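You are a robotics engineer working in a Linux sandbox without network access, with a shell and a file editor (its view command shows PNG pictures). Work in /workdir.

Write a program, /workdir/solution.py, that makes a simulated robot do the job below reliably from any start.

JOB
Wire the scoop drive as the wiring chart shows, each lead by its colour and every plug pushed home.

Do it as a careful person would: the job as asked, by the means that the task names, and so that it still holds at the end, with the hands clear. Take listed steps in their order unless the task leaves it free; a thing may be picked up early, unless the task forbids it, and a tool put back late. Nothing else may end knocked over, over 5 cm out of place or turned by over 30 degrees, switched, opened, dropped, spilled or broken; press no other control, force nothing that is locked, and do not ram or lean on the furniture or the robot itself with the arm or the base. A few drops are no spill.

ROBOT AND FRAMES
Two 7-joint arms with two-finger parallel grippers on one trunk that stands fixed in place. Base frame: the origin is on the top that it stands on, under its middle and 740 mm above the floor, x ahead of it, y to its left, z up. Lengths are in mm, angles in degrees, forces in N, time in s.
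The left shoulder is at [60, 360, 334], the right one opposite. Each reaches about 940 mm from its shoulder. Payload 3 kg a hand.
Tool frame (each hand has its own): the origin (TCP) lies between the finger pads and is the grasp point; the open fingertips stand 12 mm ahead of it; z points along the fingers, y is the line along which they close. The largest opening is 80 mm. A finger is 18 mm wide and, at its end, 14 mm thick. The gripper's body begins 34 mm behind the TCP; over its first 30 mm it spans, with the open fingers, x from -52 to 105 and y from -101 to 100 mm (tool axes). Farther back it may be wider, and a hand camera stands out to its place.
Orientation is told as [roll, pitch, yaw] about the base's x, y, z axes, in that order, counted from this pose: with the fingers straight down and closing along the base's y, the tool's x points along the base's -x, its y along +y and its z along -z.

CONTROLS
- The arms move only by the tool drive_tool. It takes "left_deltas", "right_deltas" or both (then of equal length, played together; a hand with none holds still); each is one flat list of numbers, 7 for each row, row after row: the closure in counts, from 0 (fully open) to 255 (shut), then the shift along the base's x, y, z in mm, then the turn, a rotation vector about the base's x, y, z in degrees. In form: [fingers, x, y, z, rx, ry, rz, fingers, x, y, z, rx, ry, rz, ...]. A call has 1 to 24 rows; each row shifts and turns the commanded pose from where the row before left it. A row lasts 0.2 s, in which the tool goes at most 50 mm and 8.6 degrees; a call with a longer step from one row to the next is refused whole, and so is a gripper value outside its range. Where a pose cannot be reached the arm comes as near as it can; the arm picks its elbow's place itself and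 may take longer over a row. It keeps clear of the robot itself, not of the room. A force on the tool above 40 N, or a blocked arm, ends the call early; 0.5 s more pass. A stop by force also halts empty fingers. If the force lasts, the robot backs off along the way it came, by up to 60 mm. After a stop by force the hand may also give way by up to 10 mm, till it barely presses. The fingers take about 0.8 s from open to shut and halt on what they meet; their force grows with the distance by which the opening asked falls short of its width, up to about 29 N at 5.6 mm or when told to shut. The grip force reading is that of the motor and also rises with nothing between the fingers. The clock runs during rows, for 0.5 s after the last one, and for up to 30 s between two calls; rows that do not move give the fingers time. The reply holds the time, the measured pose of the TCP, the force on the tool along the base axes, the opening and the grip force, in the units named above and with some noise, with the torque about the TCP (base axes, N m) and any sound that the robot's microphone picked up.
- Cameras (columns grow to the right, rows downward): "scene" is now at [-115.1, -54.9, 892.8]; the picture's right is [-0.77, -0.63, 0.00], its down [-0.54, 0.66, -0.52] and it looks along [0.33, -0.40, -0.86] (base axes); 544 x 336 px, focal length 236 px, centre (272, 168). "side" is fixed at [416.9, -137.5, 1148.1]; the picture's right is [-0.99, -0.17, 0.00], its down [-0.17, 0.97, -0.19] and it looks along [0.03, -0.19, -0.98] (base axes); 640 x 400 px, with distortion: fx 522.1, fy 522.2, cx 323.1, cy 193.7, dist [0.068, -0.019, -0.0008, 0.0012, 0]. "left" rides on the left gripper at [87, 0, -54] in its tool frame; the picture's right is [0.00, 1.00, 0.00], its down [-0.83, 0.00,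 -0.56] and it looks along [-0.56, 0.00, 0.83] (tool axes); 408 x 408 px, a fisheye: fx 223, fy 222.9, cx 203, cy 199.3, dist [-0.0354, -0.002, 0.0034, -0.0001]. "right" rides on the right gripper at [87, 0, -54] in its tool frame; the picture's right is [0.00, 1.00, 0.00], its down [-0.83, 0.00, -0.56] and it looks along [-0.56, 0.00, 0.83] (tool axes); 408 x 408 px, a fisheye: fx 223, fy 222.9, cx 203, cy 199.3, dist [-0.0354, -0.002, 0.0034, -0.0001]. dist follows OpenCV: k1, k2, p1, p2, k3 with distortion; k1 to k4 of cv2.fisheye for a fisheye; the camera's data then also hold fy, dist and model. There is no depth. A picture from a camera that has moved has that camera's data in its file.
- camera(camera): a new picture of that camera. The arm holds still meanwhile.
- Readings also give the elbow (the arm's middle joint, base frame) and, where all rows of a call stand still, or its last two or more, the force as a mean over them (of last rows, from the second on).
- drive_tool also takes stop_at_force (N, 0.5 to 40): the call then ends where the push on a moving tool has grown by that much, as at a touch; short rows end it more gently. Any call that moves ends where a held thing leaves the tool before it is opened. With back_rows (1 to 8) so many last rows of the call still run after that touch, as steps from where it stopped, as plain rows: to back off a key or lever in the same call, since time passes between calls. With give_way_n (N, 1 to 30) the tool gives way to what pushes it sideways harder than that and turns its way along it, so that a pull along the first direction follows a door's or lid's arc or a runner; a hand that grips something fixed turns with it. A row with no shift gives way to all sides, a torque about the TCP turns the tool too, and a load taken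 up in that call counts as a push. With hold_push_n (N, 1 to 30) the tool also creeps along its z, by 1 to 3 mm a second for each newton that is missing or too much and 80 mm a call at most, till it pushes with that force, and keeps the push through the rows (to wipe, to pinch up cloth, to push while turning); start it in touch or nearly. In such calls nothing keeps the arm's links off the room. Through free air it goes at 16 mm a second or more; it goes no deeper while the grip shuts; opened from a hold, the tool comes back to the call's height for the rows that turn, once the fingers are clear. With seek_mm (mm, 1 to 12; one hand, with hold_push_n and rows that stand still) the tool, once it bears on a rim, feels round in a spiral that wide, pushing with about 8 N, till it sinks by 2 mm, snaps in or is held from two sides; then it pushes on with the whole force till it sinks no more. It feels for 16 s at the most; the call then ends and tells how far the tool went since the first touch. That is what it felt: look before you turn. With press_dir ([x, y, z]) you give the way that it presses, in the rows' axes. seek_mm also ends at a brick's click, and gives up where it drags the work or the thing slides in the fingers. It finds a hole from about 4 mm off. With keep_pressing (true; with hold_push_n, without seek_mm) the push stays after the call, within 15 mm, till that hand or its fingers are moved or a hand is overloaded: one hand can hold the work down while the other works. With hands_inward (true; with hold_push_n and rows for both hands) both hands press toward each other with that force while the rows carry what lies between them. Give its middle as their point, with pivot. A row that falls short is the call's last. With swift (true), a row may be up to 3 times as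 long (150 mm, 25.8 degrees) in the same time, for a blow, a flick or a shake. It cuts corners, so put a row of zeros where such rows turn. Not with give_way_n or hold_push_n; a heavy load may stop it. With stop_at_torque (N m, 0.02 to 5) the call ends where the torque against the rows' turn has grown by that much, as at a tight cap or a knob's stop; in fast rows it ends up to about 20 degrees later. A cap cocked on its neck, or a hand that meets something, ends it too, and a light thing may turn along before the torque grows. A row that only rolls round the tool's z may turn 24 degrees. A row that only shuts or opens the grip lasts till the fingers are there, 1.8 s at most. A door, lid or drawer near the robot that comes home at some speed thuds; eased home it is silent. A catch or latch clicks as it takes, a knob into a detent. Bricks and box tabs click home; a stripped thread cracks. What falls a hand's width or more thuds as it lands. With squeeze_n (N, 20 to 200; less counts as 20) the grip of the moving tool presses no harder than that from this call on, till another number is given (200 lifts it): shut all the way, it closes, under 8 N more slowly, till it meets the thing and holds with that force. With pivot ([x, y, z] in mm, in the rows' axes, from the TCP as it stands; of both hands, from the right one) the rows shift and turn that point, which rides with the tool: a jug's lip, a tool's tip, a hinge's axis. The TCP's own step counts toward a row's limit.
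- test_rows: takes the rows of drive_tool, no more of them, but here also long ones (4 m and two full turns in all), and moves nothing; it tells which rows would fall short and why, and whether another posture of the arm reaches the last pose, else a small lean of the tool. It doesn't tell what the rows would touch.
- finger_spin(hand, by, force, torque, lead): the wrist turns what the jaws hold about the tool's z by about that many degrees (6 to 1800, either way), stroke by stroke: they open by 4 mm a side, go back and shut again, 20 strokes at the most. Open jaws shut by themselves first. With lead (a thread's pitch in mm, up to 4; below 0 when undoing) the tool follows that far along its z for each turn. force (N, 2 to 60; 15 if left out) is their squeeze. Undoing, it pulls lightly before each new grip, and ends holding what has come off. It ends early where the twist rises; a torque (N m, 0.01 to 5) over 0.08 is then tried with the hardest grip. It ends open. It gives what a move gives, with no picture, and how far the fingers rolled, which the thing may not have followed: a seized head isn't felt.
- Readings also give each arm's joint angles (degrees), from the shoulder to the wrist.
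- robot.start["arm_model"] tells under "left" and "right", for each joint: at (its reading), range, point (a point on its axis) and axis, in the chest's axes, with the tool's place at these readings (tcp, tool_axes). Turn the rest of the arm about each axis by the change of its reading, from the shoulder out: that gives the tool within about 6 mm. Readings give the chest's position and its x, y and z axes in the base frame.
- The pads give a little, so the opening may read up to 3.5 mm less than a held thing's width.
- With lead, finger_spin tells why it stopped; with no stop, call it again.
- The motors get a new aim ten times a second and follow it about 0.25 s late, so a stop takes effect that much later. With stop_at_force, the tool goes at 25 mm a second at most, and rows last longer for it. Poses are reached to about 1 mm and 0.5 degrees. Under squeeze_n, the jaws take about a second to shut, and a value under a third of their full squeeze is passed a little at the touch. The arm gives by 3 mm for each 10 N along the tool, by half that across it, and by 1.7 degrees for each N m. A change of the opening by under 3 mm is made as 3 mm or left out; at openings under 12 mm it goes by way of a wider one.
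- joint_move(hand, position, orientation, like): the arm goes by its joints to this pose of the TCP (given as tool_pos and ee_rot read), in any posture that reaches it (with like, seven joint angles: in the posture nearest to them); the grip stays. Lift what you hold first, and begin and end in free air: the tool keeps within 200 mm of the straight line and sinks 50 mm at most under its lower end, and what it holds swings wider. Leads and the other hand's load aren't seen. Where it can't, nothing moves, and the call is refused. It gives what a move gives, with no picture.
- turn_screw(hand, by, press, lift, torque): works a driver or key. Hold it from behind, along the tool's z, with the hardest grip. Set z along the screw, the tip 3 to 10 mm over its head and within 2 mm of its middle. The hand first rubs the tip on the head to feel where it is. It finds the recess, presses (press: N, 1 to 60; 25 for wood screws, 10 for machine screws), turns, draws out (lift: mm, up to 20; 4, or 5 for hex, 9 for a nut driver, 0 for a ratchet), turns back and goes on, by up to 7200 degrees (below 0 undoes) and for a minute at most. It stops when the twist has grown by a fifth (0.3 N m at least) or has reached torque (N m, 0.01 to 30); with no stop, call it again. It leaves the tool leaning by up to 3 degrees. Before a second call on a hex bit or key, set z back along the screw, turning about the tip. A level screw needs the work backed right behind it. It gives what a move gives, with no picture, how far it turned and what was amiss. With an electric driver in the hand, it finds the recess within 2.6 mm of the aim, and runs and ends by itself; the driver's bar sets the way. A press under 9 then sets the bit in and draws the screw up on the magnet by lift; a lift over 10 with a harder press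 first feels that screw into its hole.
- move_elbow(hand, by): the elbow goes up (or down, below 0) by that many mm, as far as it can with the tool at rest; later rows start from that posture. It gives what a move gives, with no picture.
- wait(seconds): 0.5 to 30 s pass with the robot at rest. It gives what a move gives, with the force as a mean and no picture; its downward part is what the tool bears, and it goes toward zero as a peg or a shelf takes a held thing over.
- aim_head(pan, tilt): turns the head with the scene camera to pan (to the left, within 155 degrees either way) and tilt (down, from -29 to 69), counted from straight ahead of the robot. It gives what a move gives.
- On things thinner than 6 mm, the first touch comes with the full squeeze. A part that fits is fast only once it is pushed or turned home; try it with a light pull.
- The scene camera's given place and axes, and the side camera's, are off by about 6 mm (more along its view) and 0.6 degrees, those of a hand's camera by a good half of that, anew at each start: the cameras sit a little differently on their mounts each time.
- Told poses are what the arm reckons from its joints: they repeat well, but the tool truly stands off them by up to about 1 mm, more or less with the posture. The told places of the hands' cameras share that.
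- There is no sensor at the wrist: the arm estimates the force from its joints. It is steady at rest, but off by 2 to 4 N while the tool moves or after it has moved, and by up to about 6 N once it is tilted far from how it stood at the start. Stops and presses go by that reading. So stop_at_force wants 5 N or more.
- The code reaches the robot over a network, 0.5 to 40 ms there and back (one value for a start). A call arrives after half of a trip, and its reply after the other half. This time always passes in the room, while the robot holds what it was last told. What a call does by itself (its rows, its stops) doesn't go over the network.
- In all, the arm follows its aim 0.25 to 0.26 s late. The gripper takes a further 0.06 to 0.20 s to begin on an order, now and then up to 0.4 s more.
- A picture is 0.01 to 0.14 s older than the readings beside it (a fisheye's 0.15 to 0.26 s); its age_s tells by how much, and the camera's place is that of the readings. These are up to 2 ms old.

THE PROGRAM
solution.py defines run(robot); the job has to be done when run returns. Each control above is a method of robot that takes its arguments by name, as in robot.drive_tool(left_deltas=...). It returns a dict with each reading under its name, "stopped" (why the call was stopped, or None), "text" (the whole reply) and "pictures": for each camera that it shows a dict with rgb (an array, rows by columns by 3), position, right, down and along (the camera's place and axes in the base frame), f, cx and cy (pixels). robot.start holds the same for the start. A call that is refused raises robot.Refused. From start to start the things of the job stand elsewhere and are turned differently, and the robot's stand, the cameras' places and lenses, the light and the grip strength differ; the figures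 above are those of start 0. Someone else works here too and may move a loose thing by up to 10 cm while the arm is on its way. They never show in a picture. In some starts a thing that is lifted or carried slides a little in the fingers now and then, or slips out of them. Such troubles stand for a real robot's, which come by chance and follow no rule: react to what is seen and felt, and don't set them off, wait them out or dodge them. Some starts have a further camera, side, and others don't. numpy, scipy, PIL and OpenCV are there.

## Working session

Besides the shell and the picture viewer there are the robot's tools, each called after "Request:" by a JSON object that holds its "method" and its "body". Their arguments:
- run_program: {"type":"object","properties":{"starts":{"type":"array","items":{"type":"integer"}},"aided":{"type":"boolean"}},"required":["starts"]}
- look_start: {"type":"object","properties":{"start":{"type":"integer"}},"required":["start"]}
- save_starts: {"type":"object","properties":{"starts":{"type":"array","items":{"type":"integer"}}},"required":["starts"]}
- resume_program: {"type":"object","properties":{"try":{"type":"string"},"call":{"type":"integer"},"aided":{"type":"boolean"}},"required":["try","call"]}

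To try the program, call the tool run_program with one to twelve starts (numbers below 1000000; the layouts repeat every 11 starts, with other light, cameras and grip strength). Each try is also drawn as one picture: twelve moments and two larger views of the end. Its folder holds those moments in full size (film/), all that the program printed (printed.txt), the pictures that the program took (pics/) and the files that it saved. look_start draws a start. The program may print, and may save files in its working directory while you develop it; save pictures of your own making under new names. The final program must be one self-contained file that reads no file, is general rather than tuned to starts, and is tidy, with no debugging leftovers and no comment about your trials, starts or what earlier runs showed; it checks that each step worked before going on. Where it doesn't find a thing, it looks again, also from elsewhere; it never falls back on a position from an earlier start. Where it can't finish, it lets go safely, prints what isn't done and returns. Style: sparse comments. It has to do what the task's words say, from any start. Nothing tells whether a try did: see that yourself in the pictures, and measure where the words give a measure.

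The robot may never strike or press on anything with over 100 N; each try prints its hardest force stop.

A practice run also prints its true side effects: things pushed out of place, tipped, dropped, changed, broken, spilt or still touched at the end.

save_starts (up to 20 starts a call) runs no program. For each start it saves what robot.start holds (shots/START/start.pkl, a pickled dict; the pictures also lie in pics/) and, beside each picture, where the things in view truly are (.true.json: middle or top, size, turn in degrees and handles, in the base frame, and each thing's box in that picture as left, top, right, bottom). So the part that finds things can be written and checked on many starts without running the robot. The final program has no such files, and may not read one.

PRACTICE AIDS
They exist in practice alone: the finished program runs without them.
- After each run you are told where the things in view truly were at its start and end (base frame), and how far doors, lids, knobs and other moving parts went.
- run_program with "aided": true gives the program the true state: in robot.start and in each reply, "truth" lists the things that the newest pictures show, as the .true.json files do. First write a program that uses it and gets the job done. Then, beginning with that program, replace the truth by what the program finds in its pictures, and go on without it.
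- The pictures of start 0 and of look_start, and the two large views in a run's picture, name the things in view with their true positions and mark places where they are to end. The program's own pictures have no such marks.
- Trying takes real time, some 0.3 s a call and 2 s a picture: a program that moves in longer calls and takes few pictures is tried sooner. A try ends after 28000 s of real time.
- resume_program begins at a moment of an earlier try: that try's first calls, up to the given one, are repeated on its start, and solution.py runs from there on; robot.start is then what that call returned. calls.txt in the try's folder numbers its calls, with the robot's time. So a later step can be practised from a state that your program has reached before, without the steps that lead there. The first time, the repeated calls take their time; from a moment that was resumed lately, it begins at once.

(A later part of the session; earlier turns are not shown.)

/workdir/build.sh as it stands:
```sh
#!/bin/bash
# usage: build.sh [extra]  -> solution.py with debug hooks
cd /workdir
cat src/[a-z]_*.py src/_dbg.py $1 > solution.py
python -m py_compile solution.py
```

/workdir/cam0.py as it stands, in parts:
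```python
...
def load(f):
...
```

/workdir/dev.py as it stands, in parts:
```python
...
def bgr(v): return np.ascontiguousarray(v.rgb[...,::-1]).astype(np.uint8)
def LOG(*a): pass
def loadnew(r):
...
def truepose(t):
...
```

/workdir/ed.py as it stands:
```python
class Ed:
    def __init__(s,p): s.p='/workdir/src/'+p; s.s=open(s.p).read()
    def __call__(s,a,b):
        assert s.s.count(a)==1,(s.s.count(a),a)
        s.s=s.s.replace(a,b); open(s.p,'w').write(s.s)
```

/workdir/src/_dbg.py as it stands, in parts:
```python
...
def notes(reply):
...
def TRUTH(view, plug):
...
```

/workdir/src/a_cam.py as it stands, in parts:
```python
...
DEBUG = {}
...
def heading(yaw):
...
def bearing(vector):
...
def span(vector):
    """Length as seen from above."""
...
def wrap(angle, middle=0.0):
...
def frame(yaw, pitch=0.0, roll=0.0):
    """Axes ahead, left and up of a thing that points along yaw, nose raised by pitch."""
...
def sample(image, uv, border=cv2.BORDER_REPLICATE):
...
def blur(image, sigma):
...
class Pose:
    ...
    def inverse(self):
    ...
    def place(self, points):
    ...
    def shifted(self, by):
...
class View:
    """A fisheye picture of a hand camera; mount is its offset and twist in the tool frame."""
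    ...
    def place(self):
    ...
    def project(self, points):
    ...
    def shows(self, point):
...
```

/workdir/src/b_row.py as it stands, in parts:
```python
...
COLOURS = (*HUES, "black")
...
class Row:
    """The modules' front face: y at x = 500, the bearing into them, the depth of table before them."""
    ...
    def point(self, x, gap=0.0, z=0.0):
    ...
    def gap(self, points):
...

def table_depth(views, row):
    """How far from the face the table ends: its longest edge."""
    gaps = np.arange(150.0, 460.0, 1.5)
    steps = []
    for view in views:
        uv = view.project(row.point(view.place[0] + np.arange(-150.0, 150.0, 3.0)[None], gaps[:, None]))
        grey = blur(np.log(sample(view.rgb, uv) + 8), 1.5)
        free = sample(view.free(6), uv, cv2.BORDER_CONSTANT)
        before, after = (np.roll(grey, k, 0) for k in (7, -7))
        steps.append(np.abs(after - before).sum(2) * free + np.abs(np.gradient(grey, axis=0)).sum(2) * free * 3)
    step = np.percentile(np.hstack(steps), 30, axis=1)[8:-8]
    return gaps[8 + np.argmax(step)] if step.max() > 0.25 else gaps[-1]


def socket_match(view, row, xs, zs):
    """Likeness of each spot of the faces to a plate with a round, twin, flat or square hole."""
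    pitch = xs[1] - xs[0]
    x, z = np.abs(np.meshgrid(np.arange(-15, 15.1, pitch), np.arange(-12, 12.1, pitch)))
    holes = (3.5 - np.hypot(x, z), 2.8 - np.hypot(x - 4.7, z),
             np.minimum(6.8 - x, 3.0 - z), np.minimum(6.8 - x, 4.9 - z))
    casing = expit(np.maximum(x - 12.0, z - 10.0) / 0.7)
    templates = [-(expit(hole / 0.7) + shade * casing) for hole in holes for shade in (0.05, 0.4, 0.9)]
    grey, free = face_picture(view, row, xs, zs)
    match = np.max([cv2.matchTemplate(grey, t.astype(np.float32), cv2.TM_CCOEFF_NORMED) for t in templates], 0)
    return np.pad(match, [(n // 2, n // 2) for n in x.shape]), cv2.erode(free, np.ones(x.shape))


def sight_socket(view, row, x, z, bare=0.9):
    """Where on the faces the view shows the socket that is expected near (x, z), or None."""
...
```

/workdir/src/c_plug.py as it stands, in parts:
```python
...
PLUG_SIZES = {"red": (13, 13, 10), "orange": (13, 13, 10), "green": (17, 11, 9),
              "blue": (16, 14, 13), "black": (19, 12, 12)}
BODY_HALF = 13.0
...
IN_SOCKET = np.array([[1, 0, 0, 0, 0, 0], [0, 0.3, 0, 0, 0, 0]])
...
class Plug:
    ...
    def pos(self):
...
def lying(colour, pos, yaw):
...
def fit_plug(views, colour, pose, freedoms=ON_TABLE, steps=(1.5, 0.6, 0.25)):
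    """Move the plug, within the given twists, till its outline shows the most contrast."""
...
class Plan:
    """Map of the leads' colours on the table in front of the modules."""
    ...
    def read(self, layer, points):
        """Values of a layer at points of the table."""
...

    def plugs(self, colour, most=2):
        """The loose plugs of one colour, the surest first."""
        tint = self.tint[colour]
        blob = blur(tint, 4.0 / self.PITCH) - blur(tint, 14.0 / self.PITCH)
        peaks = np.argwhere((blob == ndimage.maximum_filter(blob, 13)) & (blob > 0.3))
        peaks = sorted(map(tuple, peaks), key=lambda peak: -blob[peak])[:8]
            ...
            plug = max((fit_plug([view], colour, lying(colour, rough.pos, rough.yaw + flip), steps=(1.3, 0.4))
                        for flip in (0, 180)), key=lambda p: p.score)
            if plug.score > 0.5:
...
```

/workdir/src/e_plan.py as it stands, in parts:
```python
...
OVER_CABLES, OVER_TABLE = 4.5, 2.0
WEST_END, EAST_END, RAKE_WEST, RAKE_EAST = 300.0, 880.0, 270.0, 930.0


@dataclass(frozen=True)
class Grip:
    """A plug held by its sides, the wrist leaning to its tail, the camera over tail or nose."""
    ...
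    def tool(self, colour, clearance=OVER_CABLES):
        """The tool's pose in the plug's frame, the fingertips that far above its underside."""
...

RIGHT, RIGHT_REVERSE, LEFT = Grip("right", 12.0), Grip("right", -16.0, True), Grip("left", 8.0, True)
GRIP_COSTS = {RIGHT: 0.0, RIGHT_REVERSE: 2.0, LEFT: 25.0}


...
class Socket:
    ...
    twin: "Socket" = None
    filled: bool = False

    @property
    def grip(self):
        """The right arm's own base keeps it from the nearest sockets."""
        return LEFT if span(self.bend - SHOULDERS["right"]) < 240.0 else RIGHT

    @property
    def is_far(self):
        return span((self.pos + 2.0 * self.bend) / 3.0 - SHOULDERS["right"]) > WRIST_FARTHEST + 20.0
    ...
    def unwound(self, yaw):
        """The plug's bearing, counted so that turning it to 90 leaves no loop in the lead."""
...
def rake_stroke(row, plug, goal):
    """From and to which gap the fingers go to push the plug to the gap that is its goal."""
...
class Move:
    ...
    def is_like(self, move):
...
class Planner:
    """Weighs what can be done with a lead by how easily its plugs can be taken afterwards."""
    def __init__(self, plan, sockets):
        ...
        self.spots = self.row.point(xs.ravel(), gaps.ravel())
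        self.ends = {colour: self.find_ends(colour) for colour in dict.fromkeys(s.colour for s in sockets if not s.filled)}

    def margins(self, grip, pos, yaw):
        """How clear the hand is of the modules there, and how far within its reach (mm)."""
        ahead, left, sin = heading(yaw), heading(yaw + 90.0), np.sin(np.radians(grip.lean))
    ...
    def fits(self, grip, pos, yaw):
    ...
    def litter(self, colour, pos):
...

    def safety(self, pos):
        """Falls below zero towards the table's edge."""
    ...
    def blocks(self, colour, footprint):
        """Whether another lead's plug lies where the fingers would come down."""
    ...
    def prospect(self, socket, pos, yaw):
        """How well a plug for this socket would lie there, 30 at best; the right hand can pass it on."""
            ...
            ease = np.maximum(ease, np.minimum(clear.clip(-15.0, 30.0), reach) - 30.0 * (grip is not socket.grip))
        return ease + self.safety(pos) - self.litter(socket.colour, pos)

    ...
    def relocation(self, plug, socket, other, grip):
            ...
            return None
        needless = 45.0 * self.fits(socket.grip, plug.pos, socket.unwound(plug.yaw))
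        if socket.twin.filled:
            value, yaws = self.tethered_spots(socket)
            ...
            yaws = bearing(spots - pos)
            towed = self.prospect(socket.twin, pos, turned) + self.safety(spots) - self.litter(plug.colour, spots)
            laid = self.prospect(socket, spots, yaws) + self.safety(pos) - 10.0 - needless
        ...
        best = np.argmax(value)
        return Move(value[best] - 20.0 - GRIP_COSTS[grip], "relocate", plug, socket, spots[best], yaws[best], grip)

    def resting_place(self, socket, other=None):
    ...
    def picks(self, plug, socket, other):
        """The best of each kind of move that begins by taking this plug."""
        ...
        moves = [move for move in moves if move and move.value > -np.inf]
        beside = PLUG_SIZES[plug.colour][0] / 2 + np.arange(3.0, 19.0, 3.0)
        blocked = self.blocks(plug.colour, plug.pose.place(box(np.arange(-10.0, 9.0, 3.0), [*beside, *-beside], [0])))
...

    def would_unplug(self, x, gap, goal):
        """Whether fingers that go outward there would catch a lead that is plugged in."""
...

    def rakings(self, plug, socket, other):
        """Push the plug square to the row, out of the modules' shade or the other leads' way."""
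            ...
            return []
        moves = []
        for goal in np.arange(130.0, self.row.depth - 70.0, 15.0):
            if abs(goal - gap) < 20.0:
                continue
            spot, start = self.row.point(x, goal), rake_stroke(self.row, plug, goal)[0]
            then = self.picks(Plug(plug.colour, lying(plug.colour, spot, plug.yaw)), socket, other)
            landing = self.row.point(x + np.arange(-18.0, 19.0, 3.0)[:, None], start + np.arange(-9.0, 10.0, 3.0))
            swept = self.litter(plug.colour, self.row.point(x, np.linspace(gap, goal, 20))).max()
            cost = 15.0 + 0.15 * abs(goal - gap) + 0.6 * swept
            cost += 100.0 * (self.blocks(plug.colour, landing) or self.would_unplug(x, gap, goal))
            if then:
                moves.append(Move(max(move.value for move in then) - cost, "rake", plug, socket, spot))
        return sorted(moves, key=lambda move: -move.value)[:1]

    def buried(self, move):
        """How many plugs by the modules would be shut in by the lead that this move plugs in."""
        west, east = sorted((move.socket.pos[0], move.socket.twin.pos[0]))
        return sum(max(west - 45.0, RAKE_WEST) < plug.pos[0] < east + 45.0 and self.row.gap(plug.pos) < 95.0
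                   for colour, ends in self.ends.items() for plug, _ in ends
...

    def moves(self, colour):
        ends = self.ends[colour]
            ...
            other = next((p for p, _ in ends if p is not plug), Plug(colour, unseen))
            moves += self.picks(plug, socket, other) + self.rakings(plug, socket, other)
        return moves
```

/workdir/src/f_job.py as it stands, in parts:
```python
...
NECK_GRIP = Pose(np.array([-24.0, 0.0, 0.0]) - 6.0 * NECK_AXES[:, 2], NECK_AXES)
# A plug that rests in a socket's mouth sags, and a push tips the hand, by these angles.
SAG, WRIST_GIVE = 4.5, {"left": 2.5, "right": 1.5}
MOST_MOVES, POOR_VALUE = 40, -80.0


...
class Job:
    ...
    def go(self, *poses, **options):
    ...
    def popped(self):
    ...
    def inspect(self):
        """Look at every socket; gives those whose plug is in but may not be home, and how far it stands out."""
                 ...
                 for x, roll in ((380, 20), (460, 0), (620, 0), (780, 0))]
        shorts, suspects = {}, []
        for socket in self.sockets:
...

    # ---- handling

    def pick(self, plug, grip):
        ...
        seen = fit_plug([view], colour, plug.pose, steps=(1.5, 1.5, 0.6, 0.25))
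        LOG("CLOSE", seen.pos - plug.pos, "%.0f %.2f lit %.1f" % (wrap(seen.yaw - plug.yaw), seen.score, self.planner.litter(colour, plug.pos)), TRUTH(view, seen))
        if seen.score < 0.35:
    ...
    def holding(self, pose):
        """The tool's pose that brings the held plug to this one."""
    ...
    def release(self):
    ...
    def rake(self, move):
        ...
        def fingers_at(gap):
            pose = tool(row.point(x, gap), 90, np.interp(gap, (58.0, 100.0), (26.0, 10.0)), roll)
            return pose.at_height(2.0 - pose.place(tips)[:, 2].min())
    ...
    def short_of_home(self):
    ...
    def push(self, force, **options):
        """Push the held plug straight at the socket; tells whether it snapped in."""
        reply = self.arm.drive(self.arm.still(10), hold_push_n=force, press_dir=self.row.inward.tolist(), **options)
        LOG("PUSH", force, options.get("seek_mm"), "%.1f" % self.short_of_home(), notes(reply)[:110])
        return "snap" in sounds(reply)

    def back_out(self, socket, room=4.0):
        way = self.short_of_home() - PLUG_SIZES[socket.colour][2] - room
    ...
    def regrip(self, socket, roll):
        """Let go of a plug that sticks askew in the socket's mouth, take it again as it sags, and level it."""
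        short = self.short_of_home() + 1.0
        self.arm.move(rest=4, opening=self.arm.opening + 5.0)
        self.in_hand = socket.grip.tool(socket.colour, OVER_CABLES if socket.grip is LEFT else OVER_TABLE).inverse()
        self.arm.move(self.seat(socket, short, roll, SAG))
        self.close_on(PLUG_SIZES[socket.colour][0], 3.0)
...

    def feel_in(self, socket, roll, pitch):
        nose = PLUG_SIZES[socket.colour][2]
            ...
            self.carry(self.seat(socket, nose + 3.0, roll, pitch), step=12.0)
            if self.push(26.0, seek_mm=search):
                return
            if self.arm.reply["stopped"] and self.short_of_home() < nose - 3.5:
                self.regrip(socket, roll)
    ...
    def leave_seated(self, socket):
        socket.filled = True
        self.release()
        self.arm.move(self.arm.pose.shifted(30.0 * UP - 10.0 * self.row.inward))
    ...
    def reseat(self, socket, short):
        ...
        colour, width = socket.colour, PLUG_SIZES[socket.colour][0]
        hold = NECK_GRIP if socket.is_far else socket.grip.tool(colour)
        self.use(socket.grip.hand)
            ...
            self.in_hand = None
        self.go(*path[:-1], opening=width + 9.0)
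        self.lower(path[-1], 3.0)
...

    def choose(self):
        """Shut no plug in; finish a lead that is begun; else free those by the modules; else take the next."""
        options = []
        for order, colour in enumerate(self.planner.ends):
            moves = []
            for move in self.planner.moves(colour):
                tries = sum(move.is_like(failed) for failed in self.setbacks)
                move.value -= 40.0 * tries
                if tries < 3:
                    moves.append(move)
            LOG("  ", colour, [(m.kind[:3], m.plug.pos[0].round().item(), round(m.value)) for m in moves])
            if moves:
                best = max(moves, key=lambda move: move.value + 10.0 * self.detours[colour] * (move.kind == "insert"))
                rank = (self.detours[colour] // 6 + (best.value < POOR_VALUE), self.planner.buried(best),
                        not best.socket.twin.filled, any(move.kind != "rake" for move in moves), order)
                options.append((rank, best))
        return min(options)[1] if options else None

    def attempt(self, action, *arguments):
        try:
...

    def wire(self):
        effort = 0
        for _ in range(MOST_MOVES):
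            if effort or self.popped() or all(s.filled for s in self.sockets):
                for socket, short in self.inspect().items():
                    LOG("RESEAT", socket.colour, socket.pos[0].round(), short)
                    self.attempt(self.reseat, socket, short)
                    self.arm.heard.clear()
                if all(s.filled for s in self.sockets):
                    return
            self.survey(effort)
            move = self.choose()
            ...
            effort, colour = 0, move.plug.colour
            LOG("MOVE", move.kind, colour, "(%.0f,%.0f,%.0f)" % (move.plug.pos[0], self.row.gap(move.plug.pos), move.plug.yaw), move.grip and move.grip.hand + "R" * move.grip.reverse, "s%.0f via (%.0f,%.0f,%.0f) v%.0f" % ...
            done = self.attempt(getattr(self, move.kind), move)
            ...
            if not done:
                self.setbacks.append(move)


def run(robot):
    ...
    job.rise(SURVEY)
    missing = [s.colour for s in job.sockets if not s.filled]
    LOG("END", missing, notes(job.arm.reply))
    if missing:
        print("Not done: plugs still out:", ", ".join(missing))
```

```bash
cd /workdir; cat > td.py <<'E'
from dev import *
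import sys,re
def depth2(views,row):
    gaps = np.arange(150.0, 460.0, 1.5)
    steps = []
    for view in views:
        uv = view.project(row.point(view.place[0] + np.arange(-150.0, 150.0, 3.0)[None], gaps[:, None]))
        shade = ndimage.median_filter(blur(np.log(sample(view.rgb, uv) + 8), 1.0), (15, 1, 1))
        free = sample(view.free(6), uv, cv2.BORDER_CONSTANT)
        steps.append(np.abs(np.roll(shade, 3, 0) - np.roll(shade, -3, 0)).sum(2) * free)
    step = np.percentile(np.hstack(steps), 30, axis=1)[8:-8]
    return gaps[8:-8],step
ims=[]
for r in sys.argv[1:]:
    V,m=loadnew(r)
    log=open(r+'/log.txt').read()
    y,yaw=map(float,re.search(r'Row\(y=np.float64\((-[\d.]+)\), yaw=np.float64\(([\d.]+)',log).groups())
    for v in V[:3]: v.mount=V[10].m0
    g,s=depth2(V[:3],Row(y,yaw));k=np.argmax(s)
    print(r,table_depth(V[:3],Row(y,yaw)),g[k],'%.2f'%s[k],'in %.2f out %.2f'%(s[g<280].max(),s[g>320].max()))
    if r.endswith(('18','4')):
        row=Row(y,yaw);ims.append(np.hstack([sample(bgr(v),v.project(row.point(v.place[0] + np.arange(-150.0, 150.0, 1.0)[None], np.arange(150.,460,1)[:, None]))) for v in V[:3]]))
cv2.imwrite('v/td.png',np.vstack(ims))
E
python td.py runs/018_* runs/02[456]_*
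```

```text
runs/018_start0 300.0 300.0 0.91 in 0.08 out 0.03
runs/018_start5 301.5 301.5 1.17 in 0.12 out 0.02
runs/018_start9 300.0 300.0 1.22 in 0.08 out 0.02
runs/024_start1 298.5 298.5 0.93 in 0.12 out 0.02
runs/024_start2 298.5 298.5 1.03 in 0.10 out 0.01
runs/024_start5 298.5 297.0 1.12 in 0.12 out 0.02
runs/024_start9 297.0 297.0 1.20 in 0.08 out 0.02
runs/025_start0 298.5 298.5 0.89 in 0.09 out 0.03
runs/025_start2 298.5 298.5 1.04 in 0.11 out 0.01
runs/025_start6 300.0 300.0 1.26 in 0.14 out 0.02
runs/025_start7 298.5 298.5 1.16 in 0.16 out 0.02
runs/026_start10 298.5 298.5 1.15 in 0.04 out 0.02
runs/026_start18 255.0 301.5 0.24 in 0.20 out 0.03
runs/026_start3 298.5 298.5 1.12 in 0.05 out 0.02
runs/026_start4 295.5 297.0 0.46 in 0.07 out 0.03
runs/026_start8 298.5 298.5 1.09 in 0.09 out 0.02
```

View /workdir/v/td.png

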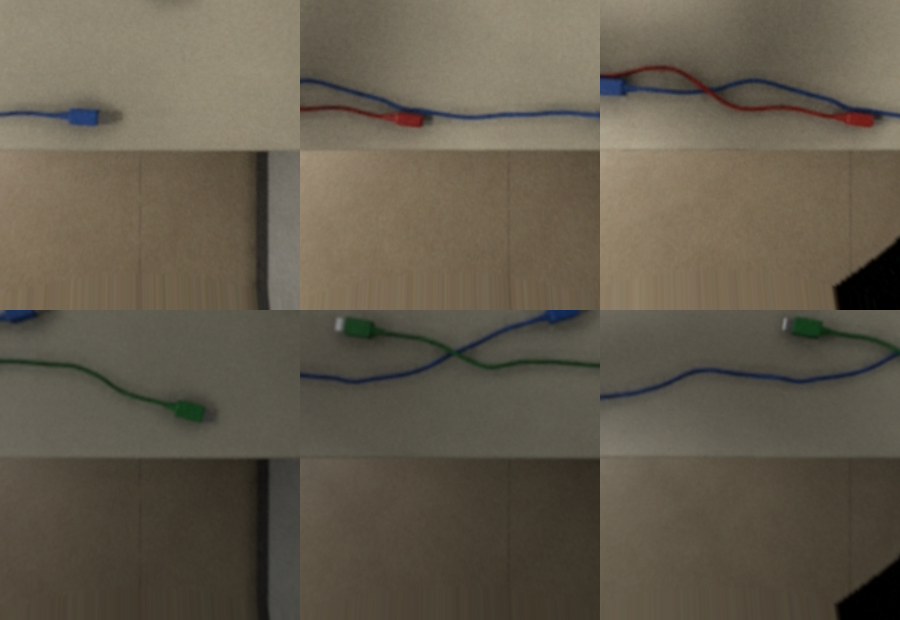

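```bash
cd /workdir; python - <<'E'
from ed import Ed
rep=Ed('b_row.py')
a=rep.s.index('def table_depth');b=rep.s.index('def socket_match')
rep(rep.s[a:b],'''def table_depth(views, row):
    """How far from the face the table ends: the sharpest lasting change of shade and hue."""
    gaps = np.arange(150.0, 460.0, 1.5)
    steps = []
    for view in views:
        uv = view.project(row.point(view.place[0] + np.arange(-150.0, 150.0, 3.0)[None], gaps[:, None]))
        shade = ndimage.median_filter(np.log(sample(view.rgb, uv) + 8), (21, 1, 1))
        free = sample(view.free(6), uv, cv2.BORDER_CONSTANT)
        steps.append(((shade[6:] - shade[:-6]) * (free[6:] * free[:-6])[..., None]))
    change = np.median(np.hstack(steps), axis=1)
    step = np.abs(change.mean(1)) + 3.0 * np.ptp(change, axis=1)
    DEBUG.update(step=step, gaps=gaps[3:-3])
    return gaps[3 + np.argmax(ndimage.gaussian_filter1d(step, 1.5))] if step.max() > 0.06 else gaps[-1]


''')
E
cat > td.py <<'E'
from dev import *
import sys,re
out=[]
for r in sys.argv[1:]:
    V,m=loadnew(r)
    log=open(r+'/log.txt').read()
    y,yaw=map(float,re.search(r'Row\(y=np.float64\((-[\d.]+)\), yaw=np.float64\(([\d.]+)',log).groups())
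    for v in V[:3]: v.mount=V[10].m0
    d=table_depth(V[:3],Row(y,yaw));s,g=DEBUG['step'],DEBUG['gaps']
    out.append('%s %.0f %.2f/%.2f/%.2f'%(r[5:].replace('_start',':'),d,s.max(),s[g<285].max(),s[g>315].max()))
print(' | '.join(out))
E
python td.py runs/018_* runs/02[456]_*
cat > fl.py <<'E'
# direction / detection check of survey plugs against truth
from dev import *
import sys,re,pickle
rows=[]
for r in sys.argv[1:]:
    V,m=loadnew(r)
    log=open(r+'/log.txt').read().split('\n')
    y,yaw=map(float,re.search(r'Row\(y=np.float64\((-[\d.]+)\), yaw=np.float64\(([\d.]+)',' '.join(log)).groups())
    looks=[];k=0
    for l in log:
        if l.startswith('look'): looks.append(int(l.split()[1]))
        if not l.startswith('MOVE'): continue
        S=[V[i] for i in looks[-2:]]
        if S[0].tcp[2]<200: continue
        for v in S: v.mount=v.m0
        T={}
        for v in S:
            for t in v.truth:
                if t['name'].endswith('plug') and t['centre'][2]<25: T[tuple(t['centre'])]=t
        rows.append((r,k,S,Row(y,yaw,298.),list(T.values())));k+=1
pickle.dump([(r,k,[v.__dict__ for v in S],(row.y,row.yaw),T) for r,k,S,row,T in rows],open('v/surveys.pkl','wb'));print(len(rows))
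E
python fl.py runs/018_* runs/02[456]_*; ls -la v/surveys.pkl; df -h . | tail -1
```

```text
018:0 302 0.74/0.03/0.01 | 018:5 303 0.80/0.05/0.02 | 018:9 300 0.78/0.05/0.01 | 024:1 298 0.80/0.02/0.01 | 024:2 300 0.74/0.09/0.01 | 024:5 298 0.82/0.06/0.01 | 024:9 298 0.82/0.05/0.01 | 025:0 300 0.77/0.03/0.01 | 025:2 298 0.76/0.08/0.01 | 025:6 300 0.80/0.07/0.01 | 025:7 300 0.84/0.08/0.01 | 026:10 298 0.82/0.03/0.01 | 026:18 300 0.35/0.12/0.01 | 026:3 298 0.73/0.07/0.01 | 026:4 297 0.52/0.03/0.02 | 026:8 298 0.74/0.05/0.01
379
-rw-r--r-- 1 agent agent 1516691679 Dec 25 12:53 v/surveys.pkl
/dev/vda        252G  4.4G   77G   6% /
```

```bash
cd /workdir; cat > fl2.py <<'E'
from dev import *
import sys,pickle
from multiprocessing import Pool
cv2.setNumThreads(1)
D=pickle.load(open('v/surveys.pkl','rb'))
def tail(P,plug):
    arcs=np.arange(24.,49.,8.)[:,None,None]*heading(plug.yaw+180+np.arange(-36.,37.,3.))
    return P.read(P.tint[plug.colour],plug.pos+arcs).max(1).mean()
def one(i):
    r,k,S,(y,yaw),T=D[i];V=[]
    for d in S: v=View.__new__(View);v.__dict__.update(d);V.append(v)
    row=Row(y,yaw,298.);P=Plan(V,row);out=[]
    for c in COLOURS:
        tr=[truepose(t) for t in T if t['name']==c+' plug']
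        if not tr: continue
        F=P.plugs(c,3)
        for _,p,yw in tr:
            d=[span(f.pos-p) for f in F]
            if not d or min(d)>10: out.append((r,k,c,'miss',p[0],row.gap(p)));continue
            f=F[int(np.argmin(d))]
            view=min([v for v in V if v.shows(f.pos)],key=lambda v:np.linalg.norm(v.place-f.pos))
            a,b=(fit_plug([view],c,lying(c,f.pos,f.yaw+fl),steps=(1.3,.4)) for fl in (0,180))
            out.append((r,k,c,'hit',p[0],row.gap(p),wrap(f.yaw-yw),a.score,b.score,tail(P,a),tail(P,b),f.score,int(np.argmin(d)),len(tr)))
        for j,f in enumerate(F):
            if min(span(f.pos-p) for _,p,_ in tr)>10: out.append((r,k,c,'false',f.pos[0],row.gap(f.pos),f.score,j,len(tr),tail(P,f)))
    return out
with Pool(2) as p: R=sum(p.map(one,range(0,len(D),2),5),[])
pickle.dump(R,open('v/fl.pkl','wb'))
E
time python fl2.py; python - <<'E'
import pickle,numpy as np
R=pickle.load(open('v/fl.pkl','rb'))
f=lambda x:' '.join((v[5:].replace('_start',':') if i==0 else v[:3] if isinstance(v,str) else '%.2f'%v if abs(v)<3 and v!=int(v) else '%.0f'%v) for i,v in enumerate(x))
H=[x for x in R if x[3]=='hit'];print(len(H))
print('MISS',' | '.join(f(x) for x in R if x[3]=='miss' and 200<x[4]<960))
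print('FALSE',' | '.join(f(x) for x in R if x[3]=='false' and x[7]<x[8]))
print('\n'.join(f(x) for x in H if x[9]-x[10]<0.3 or x[7]-x[8]<0.02))
E
```

```text
1045
MISS 018:9 8 bla mis 451 163 | 018:9 10 ora mis 470 341 | 018:9 10 ora mis 463 339 | 018:9 12 ora mis 369 324 | 018:9 14 ora mis 369 324 | 018:9 16 ora mis 369 324 | 024:2 6 red mis 310 316 | 024:2 8 red mis 310 316 | 024:2 10 red mis 310 316 | 024:2 12 red mis 310 316 | 024:2 14 red mis 310 316 | 024:2 16 red mis 310 319 | 024:5 7 gre mis 531 211 | 024:9 2 bla mis 451 162 | 025:6 7 gre mis 488 157
FALSE 
018:0 0 ora hit 84 74 -7 0.58 0.57 0.85 0.08 1.88 1 2
018:9 0 red hit 31 63 -2.75 0.74 0.74 0.51 0.09 1.94 1 2
024:2 0 gre hit 763 111 -0.75 0.57 0.45 0.20 0 1.77 0 2
024:2 2 gre hit 763 111 -3 0.60 0.47 0.20 0 1.82 1 2
024:2 2 bla hit 489 117 0.25 0.88 0.74 0.96 0.70 2.12 1 2
024:2 4 gre hit 763 111 -3 0.60 0.46 0.21 0 1.85 1 2
024:2 6 gre hit 763 111 -2 0.58 0.45 0.20 0 1.84 1 2
024:2 6 bla hit 489 117 0.25 0.84 0.65 0.97 0.76 2.06 1 2
024:2 8 gre hit 785 101 -1.25 0.63 0.48 0.08 0 1.82 1 2
024:2 10 gre hit 785 101 -2.50 0.63 0.49 0.12 0 1.80 1 2
024:5 11 gre hit 855 126 0.50 0.66 0.53 0.24 0 1.81 0 2
024:9 0 red hit 31 62 -1.75 0.72 0.72 0.42 0.17 1.93 1 2
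025:0 3 gre hit 541 169 -7 0.53 0.49 0.17 0 1.38 1 2
025:2 0 gre hit 763 111 -2 0.56 0.45 0.14 0 1.74 1 2
025:2 2 gre hit 764 111 -2 0.59 0.47 0.17 0 1.75 1 2
025:2 2 bla hit 498 136 0.50 0.83 0.78 0.99 0.87 1.86 1 2
025:2 4 gre hit 763 111 -1 0.59 0.46 0.21 0 1.77 1 2
025:2 4 bla hit 498 136 -0.75 0.83 0.76 0.97 0.85 1.93 1 2
025:2 6 gre hit 763 111 -3 0.59 0.45 0.16 0 1.80 1 2
025:2 6 bla hit 498 136 0.25 0.86 0.77 1.00 0.82 1.90 1 2
025:2 8 gre hit 781 105 -2 0.65 0.46 0.08 0 1.75 1 2
025:6 3 gre hit 490 157 0 0.68 0.47 0.28 0 1.92 1 2
026:8 1 red hit 8 53 -2 0.74 0.73 0.68 0 1.88 0 2
026:8 1 ora hit 106 31 179 0.72 0.73 0.26 0.82 2.01 1 2
real	4m40.329s
user	8m50.360s
sys	0m4.529s
```

```bash
cd /workdir; python - <<'E'
import re,glob,numpy as np
R=[]
for r in sorted(glob.glob('runs/02[456]_*')):
    L=open(r+'/log.txt').read().split('\n')
    for i,l in enumerate(L):
        if 'hold_push_n' in l and 'snap' in l and l[0] in 'lr':
            m=re.search(r'\} \[([^\]]*)\] \[([^\]]*)\]',l);p=[float(v) for v in m[1].split()];e=[float(v) for v in m[2].split(',')]
            w=re.search(r'first touch: \[([^\]]*)\]',l)
            R.append((r[5:],l[0],p[0],e[0],e[1],(e[2]%180)-90,w and w[1]))
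a=np.array([x[3:6] for x in R if x[1]=='r']);print(len(a),a.mean(0),a.std(0))
for x in R:
    if abs(x[5])>1.2: print(x)
E
```

```text
104 [-6.73076923e-03 -1.11653846e+01 -1.45192308e-01] [2.58230906 0.76771004 0.523832  ]
('024_start1', 'r', 889.6, -18.1, -9.0, 2.5999999999999943, None)
('024_start9', 'l', 253.4, -1.9, 5.6, 2.0, '1.6, 7.2, 0.6')
('025_start0', 'r', 316.3, -18.2, -8.3, 2.700000000000003, None)
('025_start2', 'l', 145.1, -20.0, 6.2, -2.4000000000000057, None)
('025_start6', 'l', 139.8, 0.6, 7.1, -1.5, '-0.5, 7.9, 1.2')
('026_start3', 'r', 317.6, 1.1, -13.0, -2.0999999999999943, '-0.9, 5.9, 0.7')
```

```bash
cd /workdir; python - <<'E'
from ed import Ed
rep=Ed('c_plug.py')
rep('''    def plugs(self, colour, most=2):''','''    def tail(self, plug):
        """How plainly a cable of the plug's colour runs away behind it."""
        arcs = np.arange(24.0, 49.0, 8.0)[:, None, None] * heading(plug.yaw + np.arange(144.0, 217.0, 3.0))
        return self.read(self.tint[plug.colour], plug.pos + arcs).max(1).mean()

    def plugs(self, colour, most=2):''')
rep("for flip in (0, 180)), key=lambda p: p.score)","for flip in (0, 180)), key=lambda p: p.score + 0.6 * self.tail(p))")

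rep=Ed('e_plan.py')
rep('''RIGHT, RIGHT_REVERSE, LEFT = Grip("right", 12.0), Grip("right", -16.0, True), Grip("left", 8.0, True)
GRIP_COSTS = {RIGHT: 0.0, RIGHT_REVERSE: 2.0, LEFT: 25.0}
''','''RIGHT, LEFT = Grip("right", 12.0), Grip("left", 8.0, True)
GRIP_COSTS = {RIGHT: 0.0, Grip("right", -16.0, True): 2.0, Grip("right", 22.0): 8.0, LEFT: 25.0}
''')
rep('''    filled: bool = False
''','''    filled: bool = False
    doubtful: bool = False
    mendings: int = 0
''')
rep('''for s in sockets if not s.filled)}
''','''for s in sockets if not s.filled)}
        self.plugs = [plug for ends in self.ends.values() for plug, _ in ends]
        self.shaded = [p for p in self.plugs if RAKE_WEST < p.pos[0] < RAKE_EAST and self.row.gap(p.pos) < SHADE]
''')
rep('''WEST_END, EAST_END, RAKE_WEST, RAKE_EAST = 300.0, 880.0, 270.0, 930.0
''','''WEST_END, EAST_END, RAKE_WEST, RAKE_EAST = 300.0, 880.0, 270.0, 930.0
# Nearer to the modules than this, the gripper's body finds no room to take a plug.
SHADE = 95.0
''')
rep('''    def safety(self, pos):''','''    def in_lane(self, colour, pos):
        """Whether a plug there is in the way of one that has to be raked out of the shade."""
        lanes = [abs(pos[..., 0] - p.pos[0]) < 42.0 for p in self.shaded if p.colour != colour]
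        return np.any(lanes, 0) & (self.row.gap(pos) < 175.0)

    def spoil(self, colour, pos):
        return self.litter(colour, pos) + 25.0 * self.in_lane(colour, pos) - self.safety(pos)

    def safety(self, pos):''')
rep("return ease + self.safety(pos) - self.litter(socket.colour, pos)","return ease - self.spoil(socket.colour, pos)")
rep("towed = self.prospect(socket.twin, pos, turned) + self.safety(spots) - self.litter(plug.colour, spots)",
    "towed = self.prospect(socket.twin, pos, turned) - self.spoil(plug.colour, spots)")
rep('''        needless = 45.0 * self.fits(socket.grip, plug.pos, socket.unwound(plug.yaw))
''','''        in_lane = self.in_lane(plug.colour, plug.pos)
        needless = 45.0 * (self.fits(socket.grip, plug.pos, socket.unwound(plug.yaw)) and not in_lane)
''')
rep('''        return Move(value[best] - 20.0 - GRIP_COSTS[grip], "relocate", plug, socket, spots[best], yaws[best], grip)
''','''        return Move(value[best] - 20.0 - GRIP_COSTS[grip], "relocate", plug, socket, spots[best], yaws[best], grip)
''')
rep("beside = PLUG_SIZES[plug.colour][0] / 2 + np.arange(3.0, 19.0, 3.0)","beside = PLUG_SIZES[plug.colour][0] / 2 + np.arange(3.0, 22.0, 3.0)")
a=rep.s.index("    def would_unplug");b=rep.s.index("    def rakings")
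rep(rep.s[a:b],'''    def in_loop(self, x, gap):
        """Whether that spot is within the loop of a lead that is plugged in at both ends."""
        return gap < 160.0 and any(s.filled and s.twin.filled and s.pos[0] - 25.0 < x < s.twin.pos[0] + 25.0
                                   and s.pos[0] < s.twin.pos[0] for s in self.sockets)

''')
a=rep.s.index("        moves = []\n        for goal in np.arange(130.0");b=rep.s.index("    def buried")
rep(rep.s[a:b],'''        moves = []
        for goal in np.arange(120.0, self.row.depth - 70.0, 12.0):
            spot, start = self.row.point(x, goal), rake_stroke(self.row, plug, goal)[0]
            outward = np.sign(goal - gap)
            if abs(goal - gap) < 20.0 or (goal > 135.0 and outward > 0 and self.in_loop(x, start)):
                continue
            then = self.picks(Plug(plug.colour, lying(plug.colour, spot, plug.yaw)), socket, other)
            landing = self.row.point(x + np.arange(-18.0, 19.0, 3.0)[:, None], start + np.arange(-9.0, 10.0, 3.0))
            lane = self.row.point(x + np.arange(-24.0, 25.0, 6.0)[:, None], np.arange(gap, goal, 4.0 * outward))
            cost = 15.0 + 0.15 * abs(goal - gap) + 0.4 * self.litter(plug.colour, lane[4]).max()
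            cost += (20.0 if gap < SHADE else 100.0) * self.blocks(plug.colour, lane)
            cost += 100.0 * (self.blocks(plug.colour, landing) or self.in_loop(x, start))
            if then:
                moves.append(Move(max(move.value for move in then) - cost, "rake", plug, socket, spot))
        return sorted(moves, key=lambda move: -move.value)[:1]

''')
a=rep.s.index("        return sum(max(west - 45.0");b=rep.s.index("    def moves")
rep(rep.s[a:b],'''        return sum(west - 45.0 < p.pos[0] < east + 45.0 for p in self.shaded
                   if move.kind == "insert" and p.colour != move.plug.colour)

    def makes_room(self, move):
        colour = move.plug.colour
        return move.kind == "relocate" and self.in_lane(colour, move.plug.pos) and not self.in_lane(colour, move.spot)

''')
rep('''self.rakings(plug, socket, other)
        return moves
''','''self.rakings(plug, socket, other)
        for move in moves:
            move.value += 15.0 * self.makes_room(move) - 40.0 * self.buried(move)
        return moves
''')

rep=Ed('f_job.py')
rep('''                        not best.socket.twin.filled, any(move.kind != "rake" for move in moves), order)''',
'''                        not best.socket.twin.filled, not self.planner.makes_room(best), order)''')
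rep("finish a lead that is begun; else free those by the modules; else take the next.","finish a lead that is begun; else make room for raking; else take the next.")
rep("np.interp(gap, (58.0, 100.0), (26.0, 10.0))","np.interp(gap, (44.0, 88.0), (26.0, 10.0))")
rep('''        LOG("PUSH", force, options.get("seek_mm"), "%.1f" % self.short_of_home(), notes(reply)[:110])
''','''        LOG("PUSH", force, options.get("seek_mm"), "%.1f" % self.short_of_home(), notes(reply)[:110])
        if not options and not reply["stopped"]:
            self.arm.move(self.arm.pose.shifted(-ARM_GIVE * force * self.row.inward))
''')
rep('''SAG, WRIST_GIVE = 4.5, {"left": 2.5, "right": 1.5}
''','''SAG, WRIST_GIVE = 4.5, {"left": 2.5, "right": 1.5}
ARM_GIVE = 0.2  # mm per newton
''')
rep("        short = self.short_of_home() + 1.0\n","        short = max(self.short_of_home() + 1.0, 5.0)\n")
rep('''        self.in_hand = socket.grip.tool(socket.colour, OVER_CABLES if socket.grip is LEFT else OVER_TABLE).inverse()
''','''        self.in_hand = socket.hold.inverse()
''')
rep('''    def feel_in(self, socket, roll, pitch):''','''    def square_up(self, roll, pitch):
        """A hand that the search has turned aside wedges the plug just short of home."""
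        held = self.arm.pose @ self.in_hand
        if abs(wrap(bearing(held.axes[:, 0]) - self.row.yaw)) > 1.2:
            self.arm.move(self.holding(Pose(held.pos, frame(self.row.yaw, pitch, roll))))
            self.push(24.0)

    def feel_in(self, socket, roll, pitch):''')
rep('''            if self.push(26.0, seek_mm=search):
                return
''','''            if self.push(26.0, seek_mm=search):
                return self.square_up(roll, pitch)
''')
rep('''        socket.filled = True
        self.release()''','''        socket.filled, socket.doubtful = True, False
        self.release()''')
rep("hold = NECK_GRIP if socket.is_far else socket.grip.tool(colour)","hold = NECK_GRIP if socket.is_far else socket.hold")
rep("self.go(*path[:-1], opening=width + 9.0)","self.go(*path[:-1], opening=width + 14.0)")
a=rep.s.index("        shorts, suspects = {}, []");b=rep.s.index("    # ---- handling")
rep(rep.s[a:b],'''        shorts = {}
        for socket in self.sockets:
            near = sorted(views, key=lambda v: (not v.shows(socket.pos), span(v.place - socket.pos)))[:2]
            home = Pose(socket.pos - BODY_HALF * row.inward, frame(row.yaw))
            plug = fit_plug(near, socket.colour, home, IN_SOCKET, (1.5, 1.0, 0.4))
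            empty = any(sight_socket(view, row, *socket.pos[::2]) is not None for view in near)
            LOG("  seen", socket.colour, "%.1f %.2f" % (row.gap(plug.pos) - BODY_HALF, plug.score), empty)
            if plug.score > (0.2 if socket.filled else 0.3):
                shorts[socket] = row.gap(plug.pos) - BODY_HALF
            elif socket.filled and (empty or popped):
                socket.filled, socket.twin.doubtful = False, True
        usual = np.median([0.0, *shorts.values()])
        for socket, short in shorts.items():
            socket.doubtful |= not socket.filled or (short - usual > 4.5 and not socket.mendings)
        if popped and not any(s.doubtful for s in self.sockets):
            for socket in sorted(shorts, key=shorts.get)[-2:]:
                socket.doubtful = True
        for socket in self.sockets:
            socket.doubtful &= socket.filled or socket in shorts
        LOG("INSPECT", popped, [(s.colour[:3], int(s.filled), round(shorts.get(s, -99) - usual)) for s in self.sockets])
        return {s: max(shorts.get(s, usual) - usual, 0.0) for s in self.sockets if s.doubtful and s.mendings < 3}

''')
rep('''    def wire(self):
        effort = 0
        for _ in range(MOST_MOVES):
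            if effort or self.popped() or all(s.filled for s in self.sockets):
                for socket, short in self.inspect().items():
                    LOG("RESEAT", socket.colour, socket.pos[0].round(), short)
                    self.attempt(self.reseat, socket, short)
                    self.arm.heard.clear()
                if all(s.filled for s in self.sockets):
                    return
''','''    def mend(self):
        """Check the sockets and push home what stands out, till nothing more is found."""
        while doubtful := self.inspect():
            for socket, short in doubtful.items():
                LOG("RESEAT", socket.colour, socket.pos[0].round(), short)
                socket.mendings += 1
                self.attempt(self.reseat, socket, short)
                self.arm.heard.clear()

    def wire(self):
        effort = 0
        for _ in range(MOST_MOVES):
            if effort or self.popped() or all(s.filled for s in self.sockets):
                self.mend()
                if all(s.filled for s in self.sockets):
                    return
''')
rep('''                self.setbacks.append(move)
''','''                self.setbacks.append(move)
        self.mend()
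''')
rep("missing = [s.colour for s in job.sockets if not s.filled]","missing = [s.colour for s in job.sockets if s.doubtful or not s.filled]")
rep("Not done: plugs still out:","Not done: plugs that are not home:")
rep("MOST_MOVES, POOR_VALUE = 40,","MOST_MOVES, POOR_VALUE = 50,")
rep('''self.planner.litter(colour, plug.pos)), TRUTH''','''self.planner.litter(colour, plug.pos)), TRUTH''')
rep('''move.grip.hand + "R" * move.grip.reverse''','''move.grip.hand + "R" * move.grip.reverse + "F" * (move.grip.lean > 20)''')
rep=Ed('e_plan.py')
rep('''    @property
    def is_far(self):''','''    @property
    def hold(self):
        """The grip on a plug that stands in this socket: as deep as the modules' tops allow."""
        return self.grip.tool(self.colour, OVER_CABLES if self.grip is LEFT else OVER_TABLE)

    @property
    def is_far(self):''')
E
cat > t2.py <<'E'
# planner on recorded surveys: t2.py run k [k...]   (filled sockets taken from the log)
from dev import *
import sys,re
class R: pass
def state(r,k):
    V,m=loadnew(r);log=open(r+'/log.txt').read().split('\n')
    y,yaw=map(float,re.search(r'Row\(y=np.float64\((-[\d.]+)\), yaw=np.float64\(([\d.]+)',' '.join(log)).groups())
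    row=Row(y,yaw,298.);xs=np.array([140,252,318,415,465,515,565,662,728,840.])+50*(int(r.split('start')[1])%11==1)
    looks=[];sets=[]
    for l in log:
        if l.startswith('look'): looks.append(int(l.split()[1]))
        if l.startswith('MOVE'): sets.append(looks[-2:])
    for kk in k:
        S=[V[i] for i in sets[kk]]
        for v in S: v.mount=v.m0
        T=[t for v in V[:sets[kk][-1]+1][-2:] for t in v.truth if t['name'].endswith('plug') and t['centre'][2]>28]
        so=[]
        for c,ks in dict(red=(0,1),orange=(2,3),black=(4,7),green=(5,8),blue=(6,9)).items():
            w,e=(Socket(c,row.point(xs[j],0,34),row.point(xs[j],120,34)) for j in ks);w.twin,e.twin=e,w;so+=[w,e]
        for s in so: s.filled=any(abs(t['centre'][0]-s.pos[0])<8 for t in T)
        yield kk,Planner(Plan(S,row),so),so
def show(P,b): return '%s%s(%d,%d,%d)>(%d,%d) %d'%(b.kind[:3],b.grip and b.grip.hand[0]+'R'*b.grip.reverse+'F'*(b.grip.lean>20) or '',b.plug.pos[0],P.row.gap(b.plug.pos),b.plug.yaw,b.spot[0],P.row.gap(b.spot),b.value)+' B'*int(P.buried(b))+' M'*bool(P.makes_room(b))
for a in sys.argv[1:]:
    r,ks=a.split(':');r='runs/'+r.replace('/','_start')
    for k,P,so in state(r,list(map(int,ks.split(',')))):
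        J=Job.__new__(Job);J.planner,J.sockets,J.setbacks,J.detours=P,so,[],Counter()
        b=J.choose();print(r[5:],k,'=>',b and b.plug.colour,' | '.join(c[:3]+' '+show(P,max(M,key=lambda m:m.value)) for c in P.ends for M in [P.moves(c)] if M))
E
./build.sh; python t2.py 026/18:3 025/7:0,1,5 026/4:0,6,9,13,21 025/0:0 024/1:0 025/2:0 026/3:0 024/5:0 025/6:0 026/8:0 024/9:0 026/10:0
```

```text
026_start18 3 => red red relr(508,267,-4)>(612,119) -23 | ora relr(490,161,-18)>(828,204) -23 | bla insr(441,169,177)>(441,169) -91 | gre relr(463,144,-176)>(300,144) -125 | blu insr(720,266,-3)>(816,132) 26
025_start7 0 => black red relr(509,267,-4)>(612,144) -28 | ora rak(496,72,-4)>(496,143) -131 | bla relr(441,110,175)>(420,168) 22 M | gre rak(470,37,175)>(470,144) -77 | blu rak(720,266,-3)>(721,215) 6
025_start7 1 => black red relr(509,267,-4)>(612,144) -28 | ora rak(496,72,-4)>(496,143) -131 | bla relr(442,110,176)>(408,144) 23 M | gre rak(470,37,176)>(471,144) -63 | blu insr(720,266,-4)>(780,119) 28
025_start7 5 => black ora rak(495,72,-2)>(495,144) -132 | bla relr(441,110,176)>(408,144) 23 M | gre rak(469,37,176)>(470,143) -64 | blu insr(745,266,1)>(744,120) 24
026_start4 0 => green red rak(309,80,-4)>(309,119) -27 | ora rak(450,77,-8)>(450,131) -23 | bla rak(525,63,-178)>(525,155) -28 | gre relr(462,169,170)>(359,120) 14 M | blu rak(661,153,17)>(661,131) 6
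026_start4 6 => orange ora relr(435,130,-30)>(803,215) -6 | bla insr(542,147,-151)>(371,203) -7 | gre insr(823,250,-14)>(767,155) 26 | blu insr(661,153,18)>(779,180) 25
026_start4 9 => black ora insr(550,178,-12)>(550,178) -108 | bla relrF(884,195,-30)>(875,167) -11 | gre insr(824,250,-15)>(743,120) 19 | blu insr(660,153,17)>(791,192) 25
026_start4 13 => black ora rak(512,233,-25)>(511,180) -124 | bla insr(529,214,-175)>(529,214) 9 | gre rak(444,216,156)>(443,155) -14 | blu insr(656,198,19)>(647,119) 14
026_start4 21 => black ora insr(520,175,3)>(520,175) -119 | bla relrF(891,194,-2)>(851,192) -12
025_start0 0 => red red rak(296,57,10)>(296,120) -28 | ora rak(396,105,-5)>(396,132) -16 | bla rak(473,46,165)>(474,119) 0 | gre rak(543,169,-178)>(543,192) 4 | blu insr(685,269,-3)>(756,119) 28
024_start1 0 => red red relr(505,159,19)>(780,168) -14 M | ora rak(604,60,13)>(604,144) -24 | bla rak(852,31,5)>(852,120) -60 | gre relr(542,109,172)>(420,156) 3 | blu rak(830,209,4)>(830,180) 6
025_start2 0 => red red relr(444,256,-3)>(876,180) -49 | ora rak(456,50,6)>(457,119) -33 | bla rak(494,70,162)>(495,216) -24 | gre relr(763,110,1)>(768,156) -4 | blu rak(759,239,3)>(760,216) 6
026_start3 0 => orange red rak(303,63,-1)>(303,120) -37 | ora relr(425,144,-17)>(816,204) 12 M | bla relrR(557,107,-175)>(528,156) -4 | gre insr(782,179,-15)>(828,240) -19 | blu insr(656,213,2)>(792,144) 28
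024_start5 0 => red red rak(468,73,17)>(468,120) -16 | ora rak(419,28,5)>(420,120) -32 | bla rak(446,196,178)>(446,168) 9 | gre insr(564,223,-162)>(564,223) 8 | blu insr(647,229,2)>(828,239) -102
025_start6 0 => red red relr(492,209,6)>(611,132) -16 | ora rak(449,33,14)>(449,120) -26 | bla rak(562,115,-172)>(562,204) -5 | gre insr(491,158,179)>(515,119) 20 | blu insr(764,268,-2)>(863,240) 15
026_start8 0 => red red rak(323,46,-1)>(323,144) -41 | ora relr(396,110,9)>(876,204) -4 | bla insr(520,109,180)>(384,240) 22 | gre insr(821,240,-10)>(840,203) 24 | blu insr(700,237,-3)>(864,239) 20
024_start9 0 => red red relrR(335,138,-14)>(683,203) -1 | ora relr(433,109,-7)>(815,191) -11 | bla insr(453,162,-166)>(371,216) -3 | gre insr(557,154,-179)>(407,228) 16 | blu rak(790,219,4)>(790,191) 5
026_start10 0 => red red rak(299,60,-4)>(299,132) -37 | ora relr(427,152,-19)>(852,192) 0 | bla rak(770,103,0)>(771,132) -29 | gre insr(540,204,-167)>(444,228) 19 | blu insr(789,262,-5)>(840,120) 29
```

```bash
cd /workdir; python - <<'E'
from ed import Ed
rep=Ed('e_plan.py')
rep('''        for move in moves:
            move.value += 15.0 * self.makes_room(move) - 40.0 * self.buried(move)
''','')
rep('''        colour = move.plug.colour
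        return move.kind == "relocate" and self.in_lane(colour, move.plug.pos) and not self.in_lane(colour, move.spot)
''','''        before, after = self.in_lane(move.plug.colour, np.array([move.plug.pos, move.spot]))
        return move.kind == "relocate" and move.value > -25.0 and before and not after

    def frees(self, move):
        return move.kind == "rake" and any(plug is move.plug for plug in self.shaded)
''')
rep=Ed('f_job.py')
a=rep.s.index("    def choose");b=rep.s.index("    def attempt")
rep(rep.s[a:b],'''    def choose(self):
        """Shut no plug in; finish a lead that is begun; else make room for raking; else take the next."""
        planner, options = self.planner, []
        for order, colour in enumerate(planner.ends):
            moves = []
            for move in planner.moves(colour):
                tries = sum(move.is_like(failed) for failed in self.setbacks)
                move.value += 10.0 * self.detours[colour] * (move.kind == "insert") - 40.0 * tries
                if tries < 3:
                    moves.append(move)
            LOG("  ", colour, [(m.kind[:3], m.plug.pos[0].round().item(), round(m.value)) for m in moves])
            for place, move in enumerate(sorted(moves, key=lambda move: -move.value)):
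                if place == 0 or planner.makes_room(move) or planner.frees(move):
                    rank = (self.detours[colour] // 6 + (move.value < POOR_VALUE), planner.buried(move),
                            not move.socket.twin.filled, not planner.makes_room(move), order, place)
                    options.append((rank, move))
        return min(options)[1] if options else None

''')
E
sed -i "s/'=>',b and b.plug.colour,/'=>',b and b.plug.colour+' '+show(P,b)+' ||',/" t2.py; ./build.sh; python t2.py 025/7:0,1 026/4:0,9 025/0:0 024/1:0 025/2:0 026/3:0 024/5:0 025/6:0 026/8:0 024/9:0 026/10:0 | cut -d'|' -f1
```

```text
025_start7 0 => black relr(441,110,175)>(420,168) 7 M 
025_start7 1 => black relr(442,110,176)>(408,144) 8 M 
026_start4 0 => green relr(462,169,170)>(359,120) 0 M 
026_start4 9 => black relrF(884,195,-30)>(875,167) -11 
025_start0 0 => red rak(296,57,10)>(296,120) -28 
024_start1 0 => red relr(505,159,19)>(780,168) -29 
025_start2 0 => red relr(444,256,-3)>(876,180) -49 
026_start3 0 => orange relr(425,144,-17)>(816,204) -2 M 
024_start5 0 => red rak(468,73,17)>(468,120) -16 
025_start6 0 => red relr(492,209,6)>(611,132) -16 
026_start8 0 => red rak(323,46,-1)>(323,144) -41 
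024_start9 0 => red relrR(335,138,-14)>(683,203) -1 
026_start10 0 => red rak(299,60,-4)>(299,132) -37 
```

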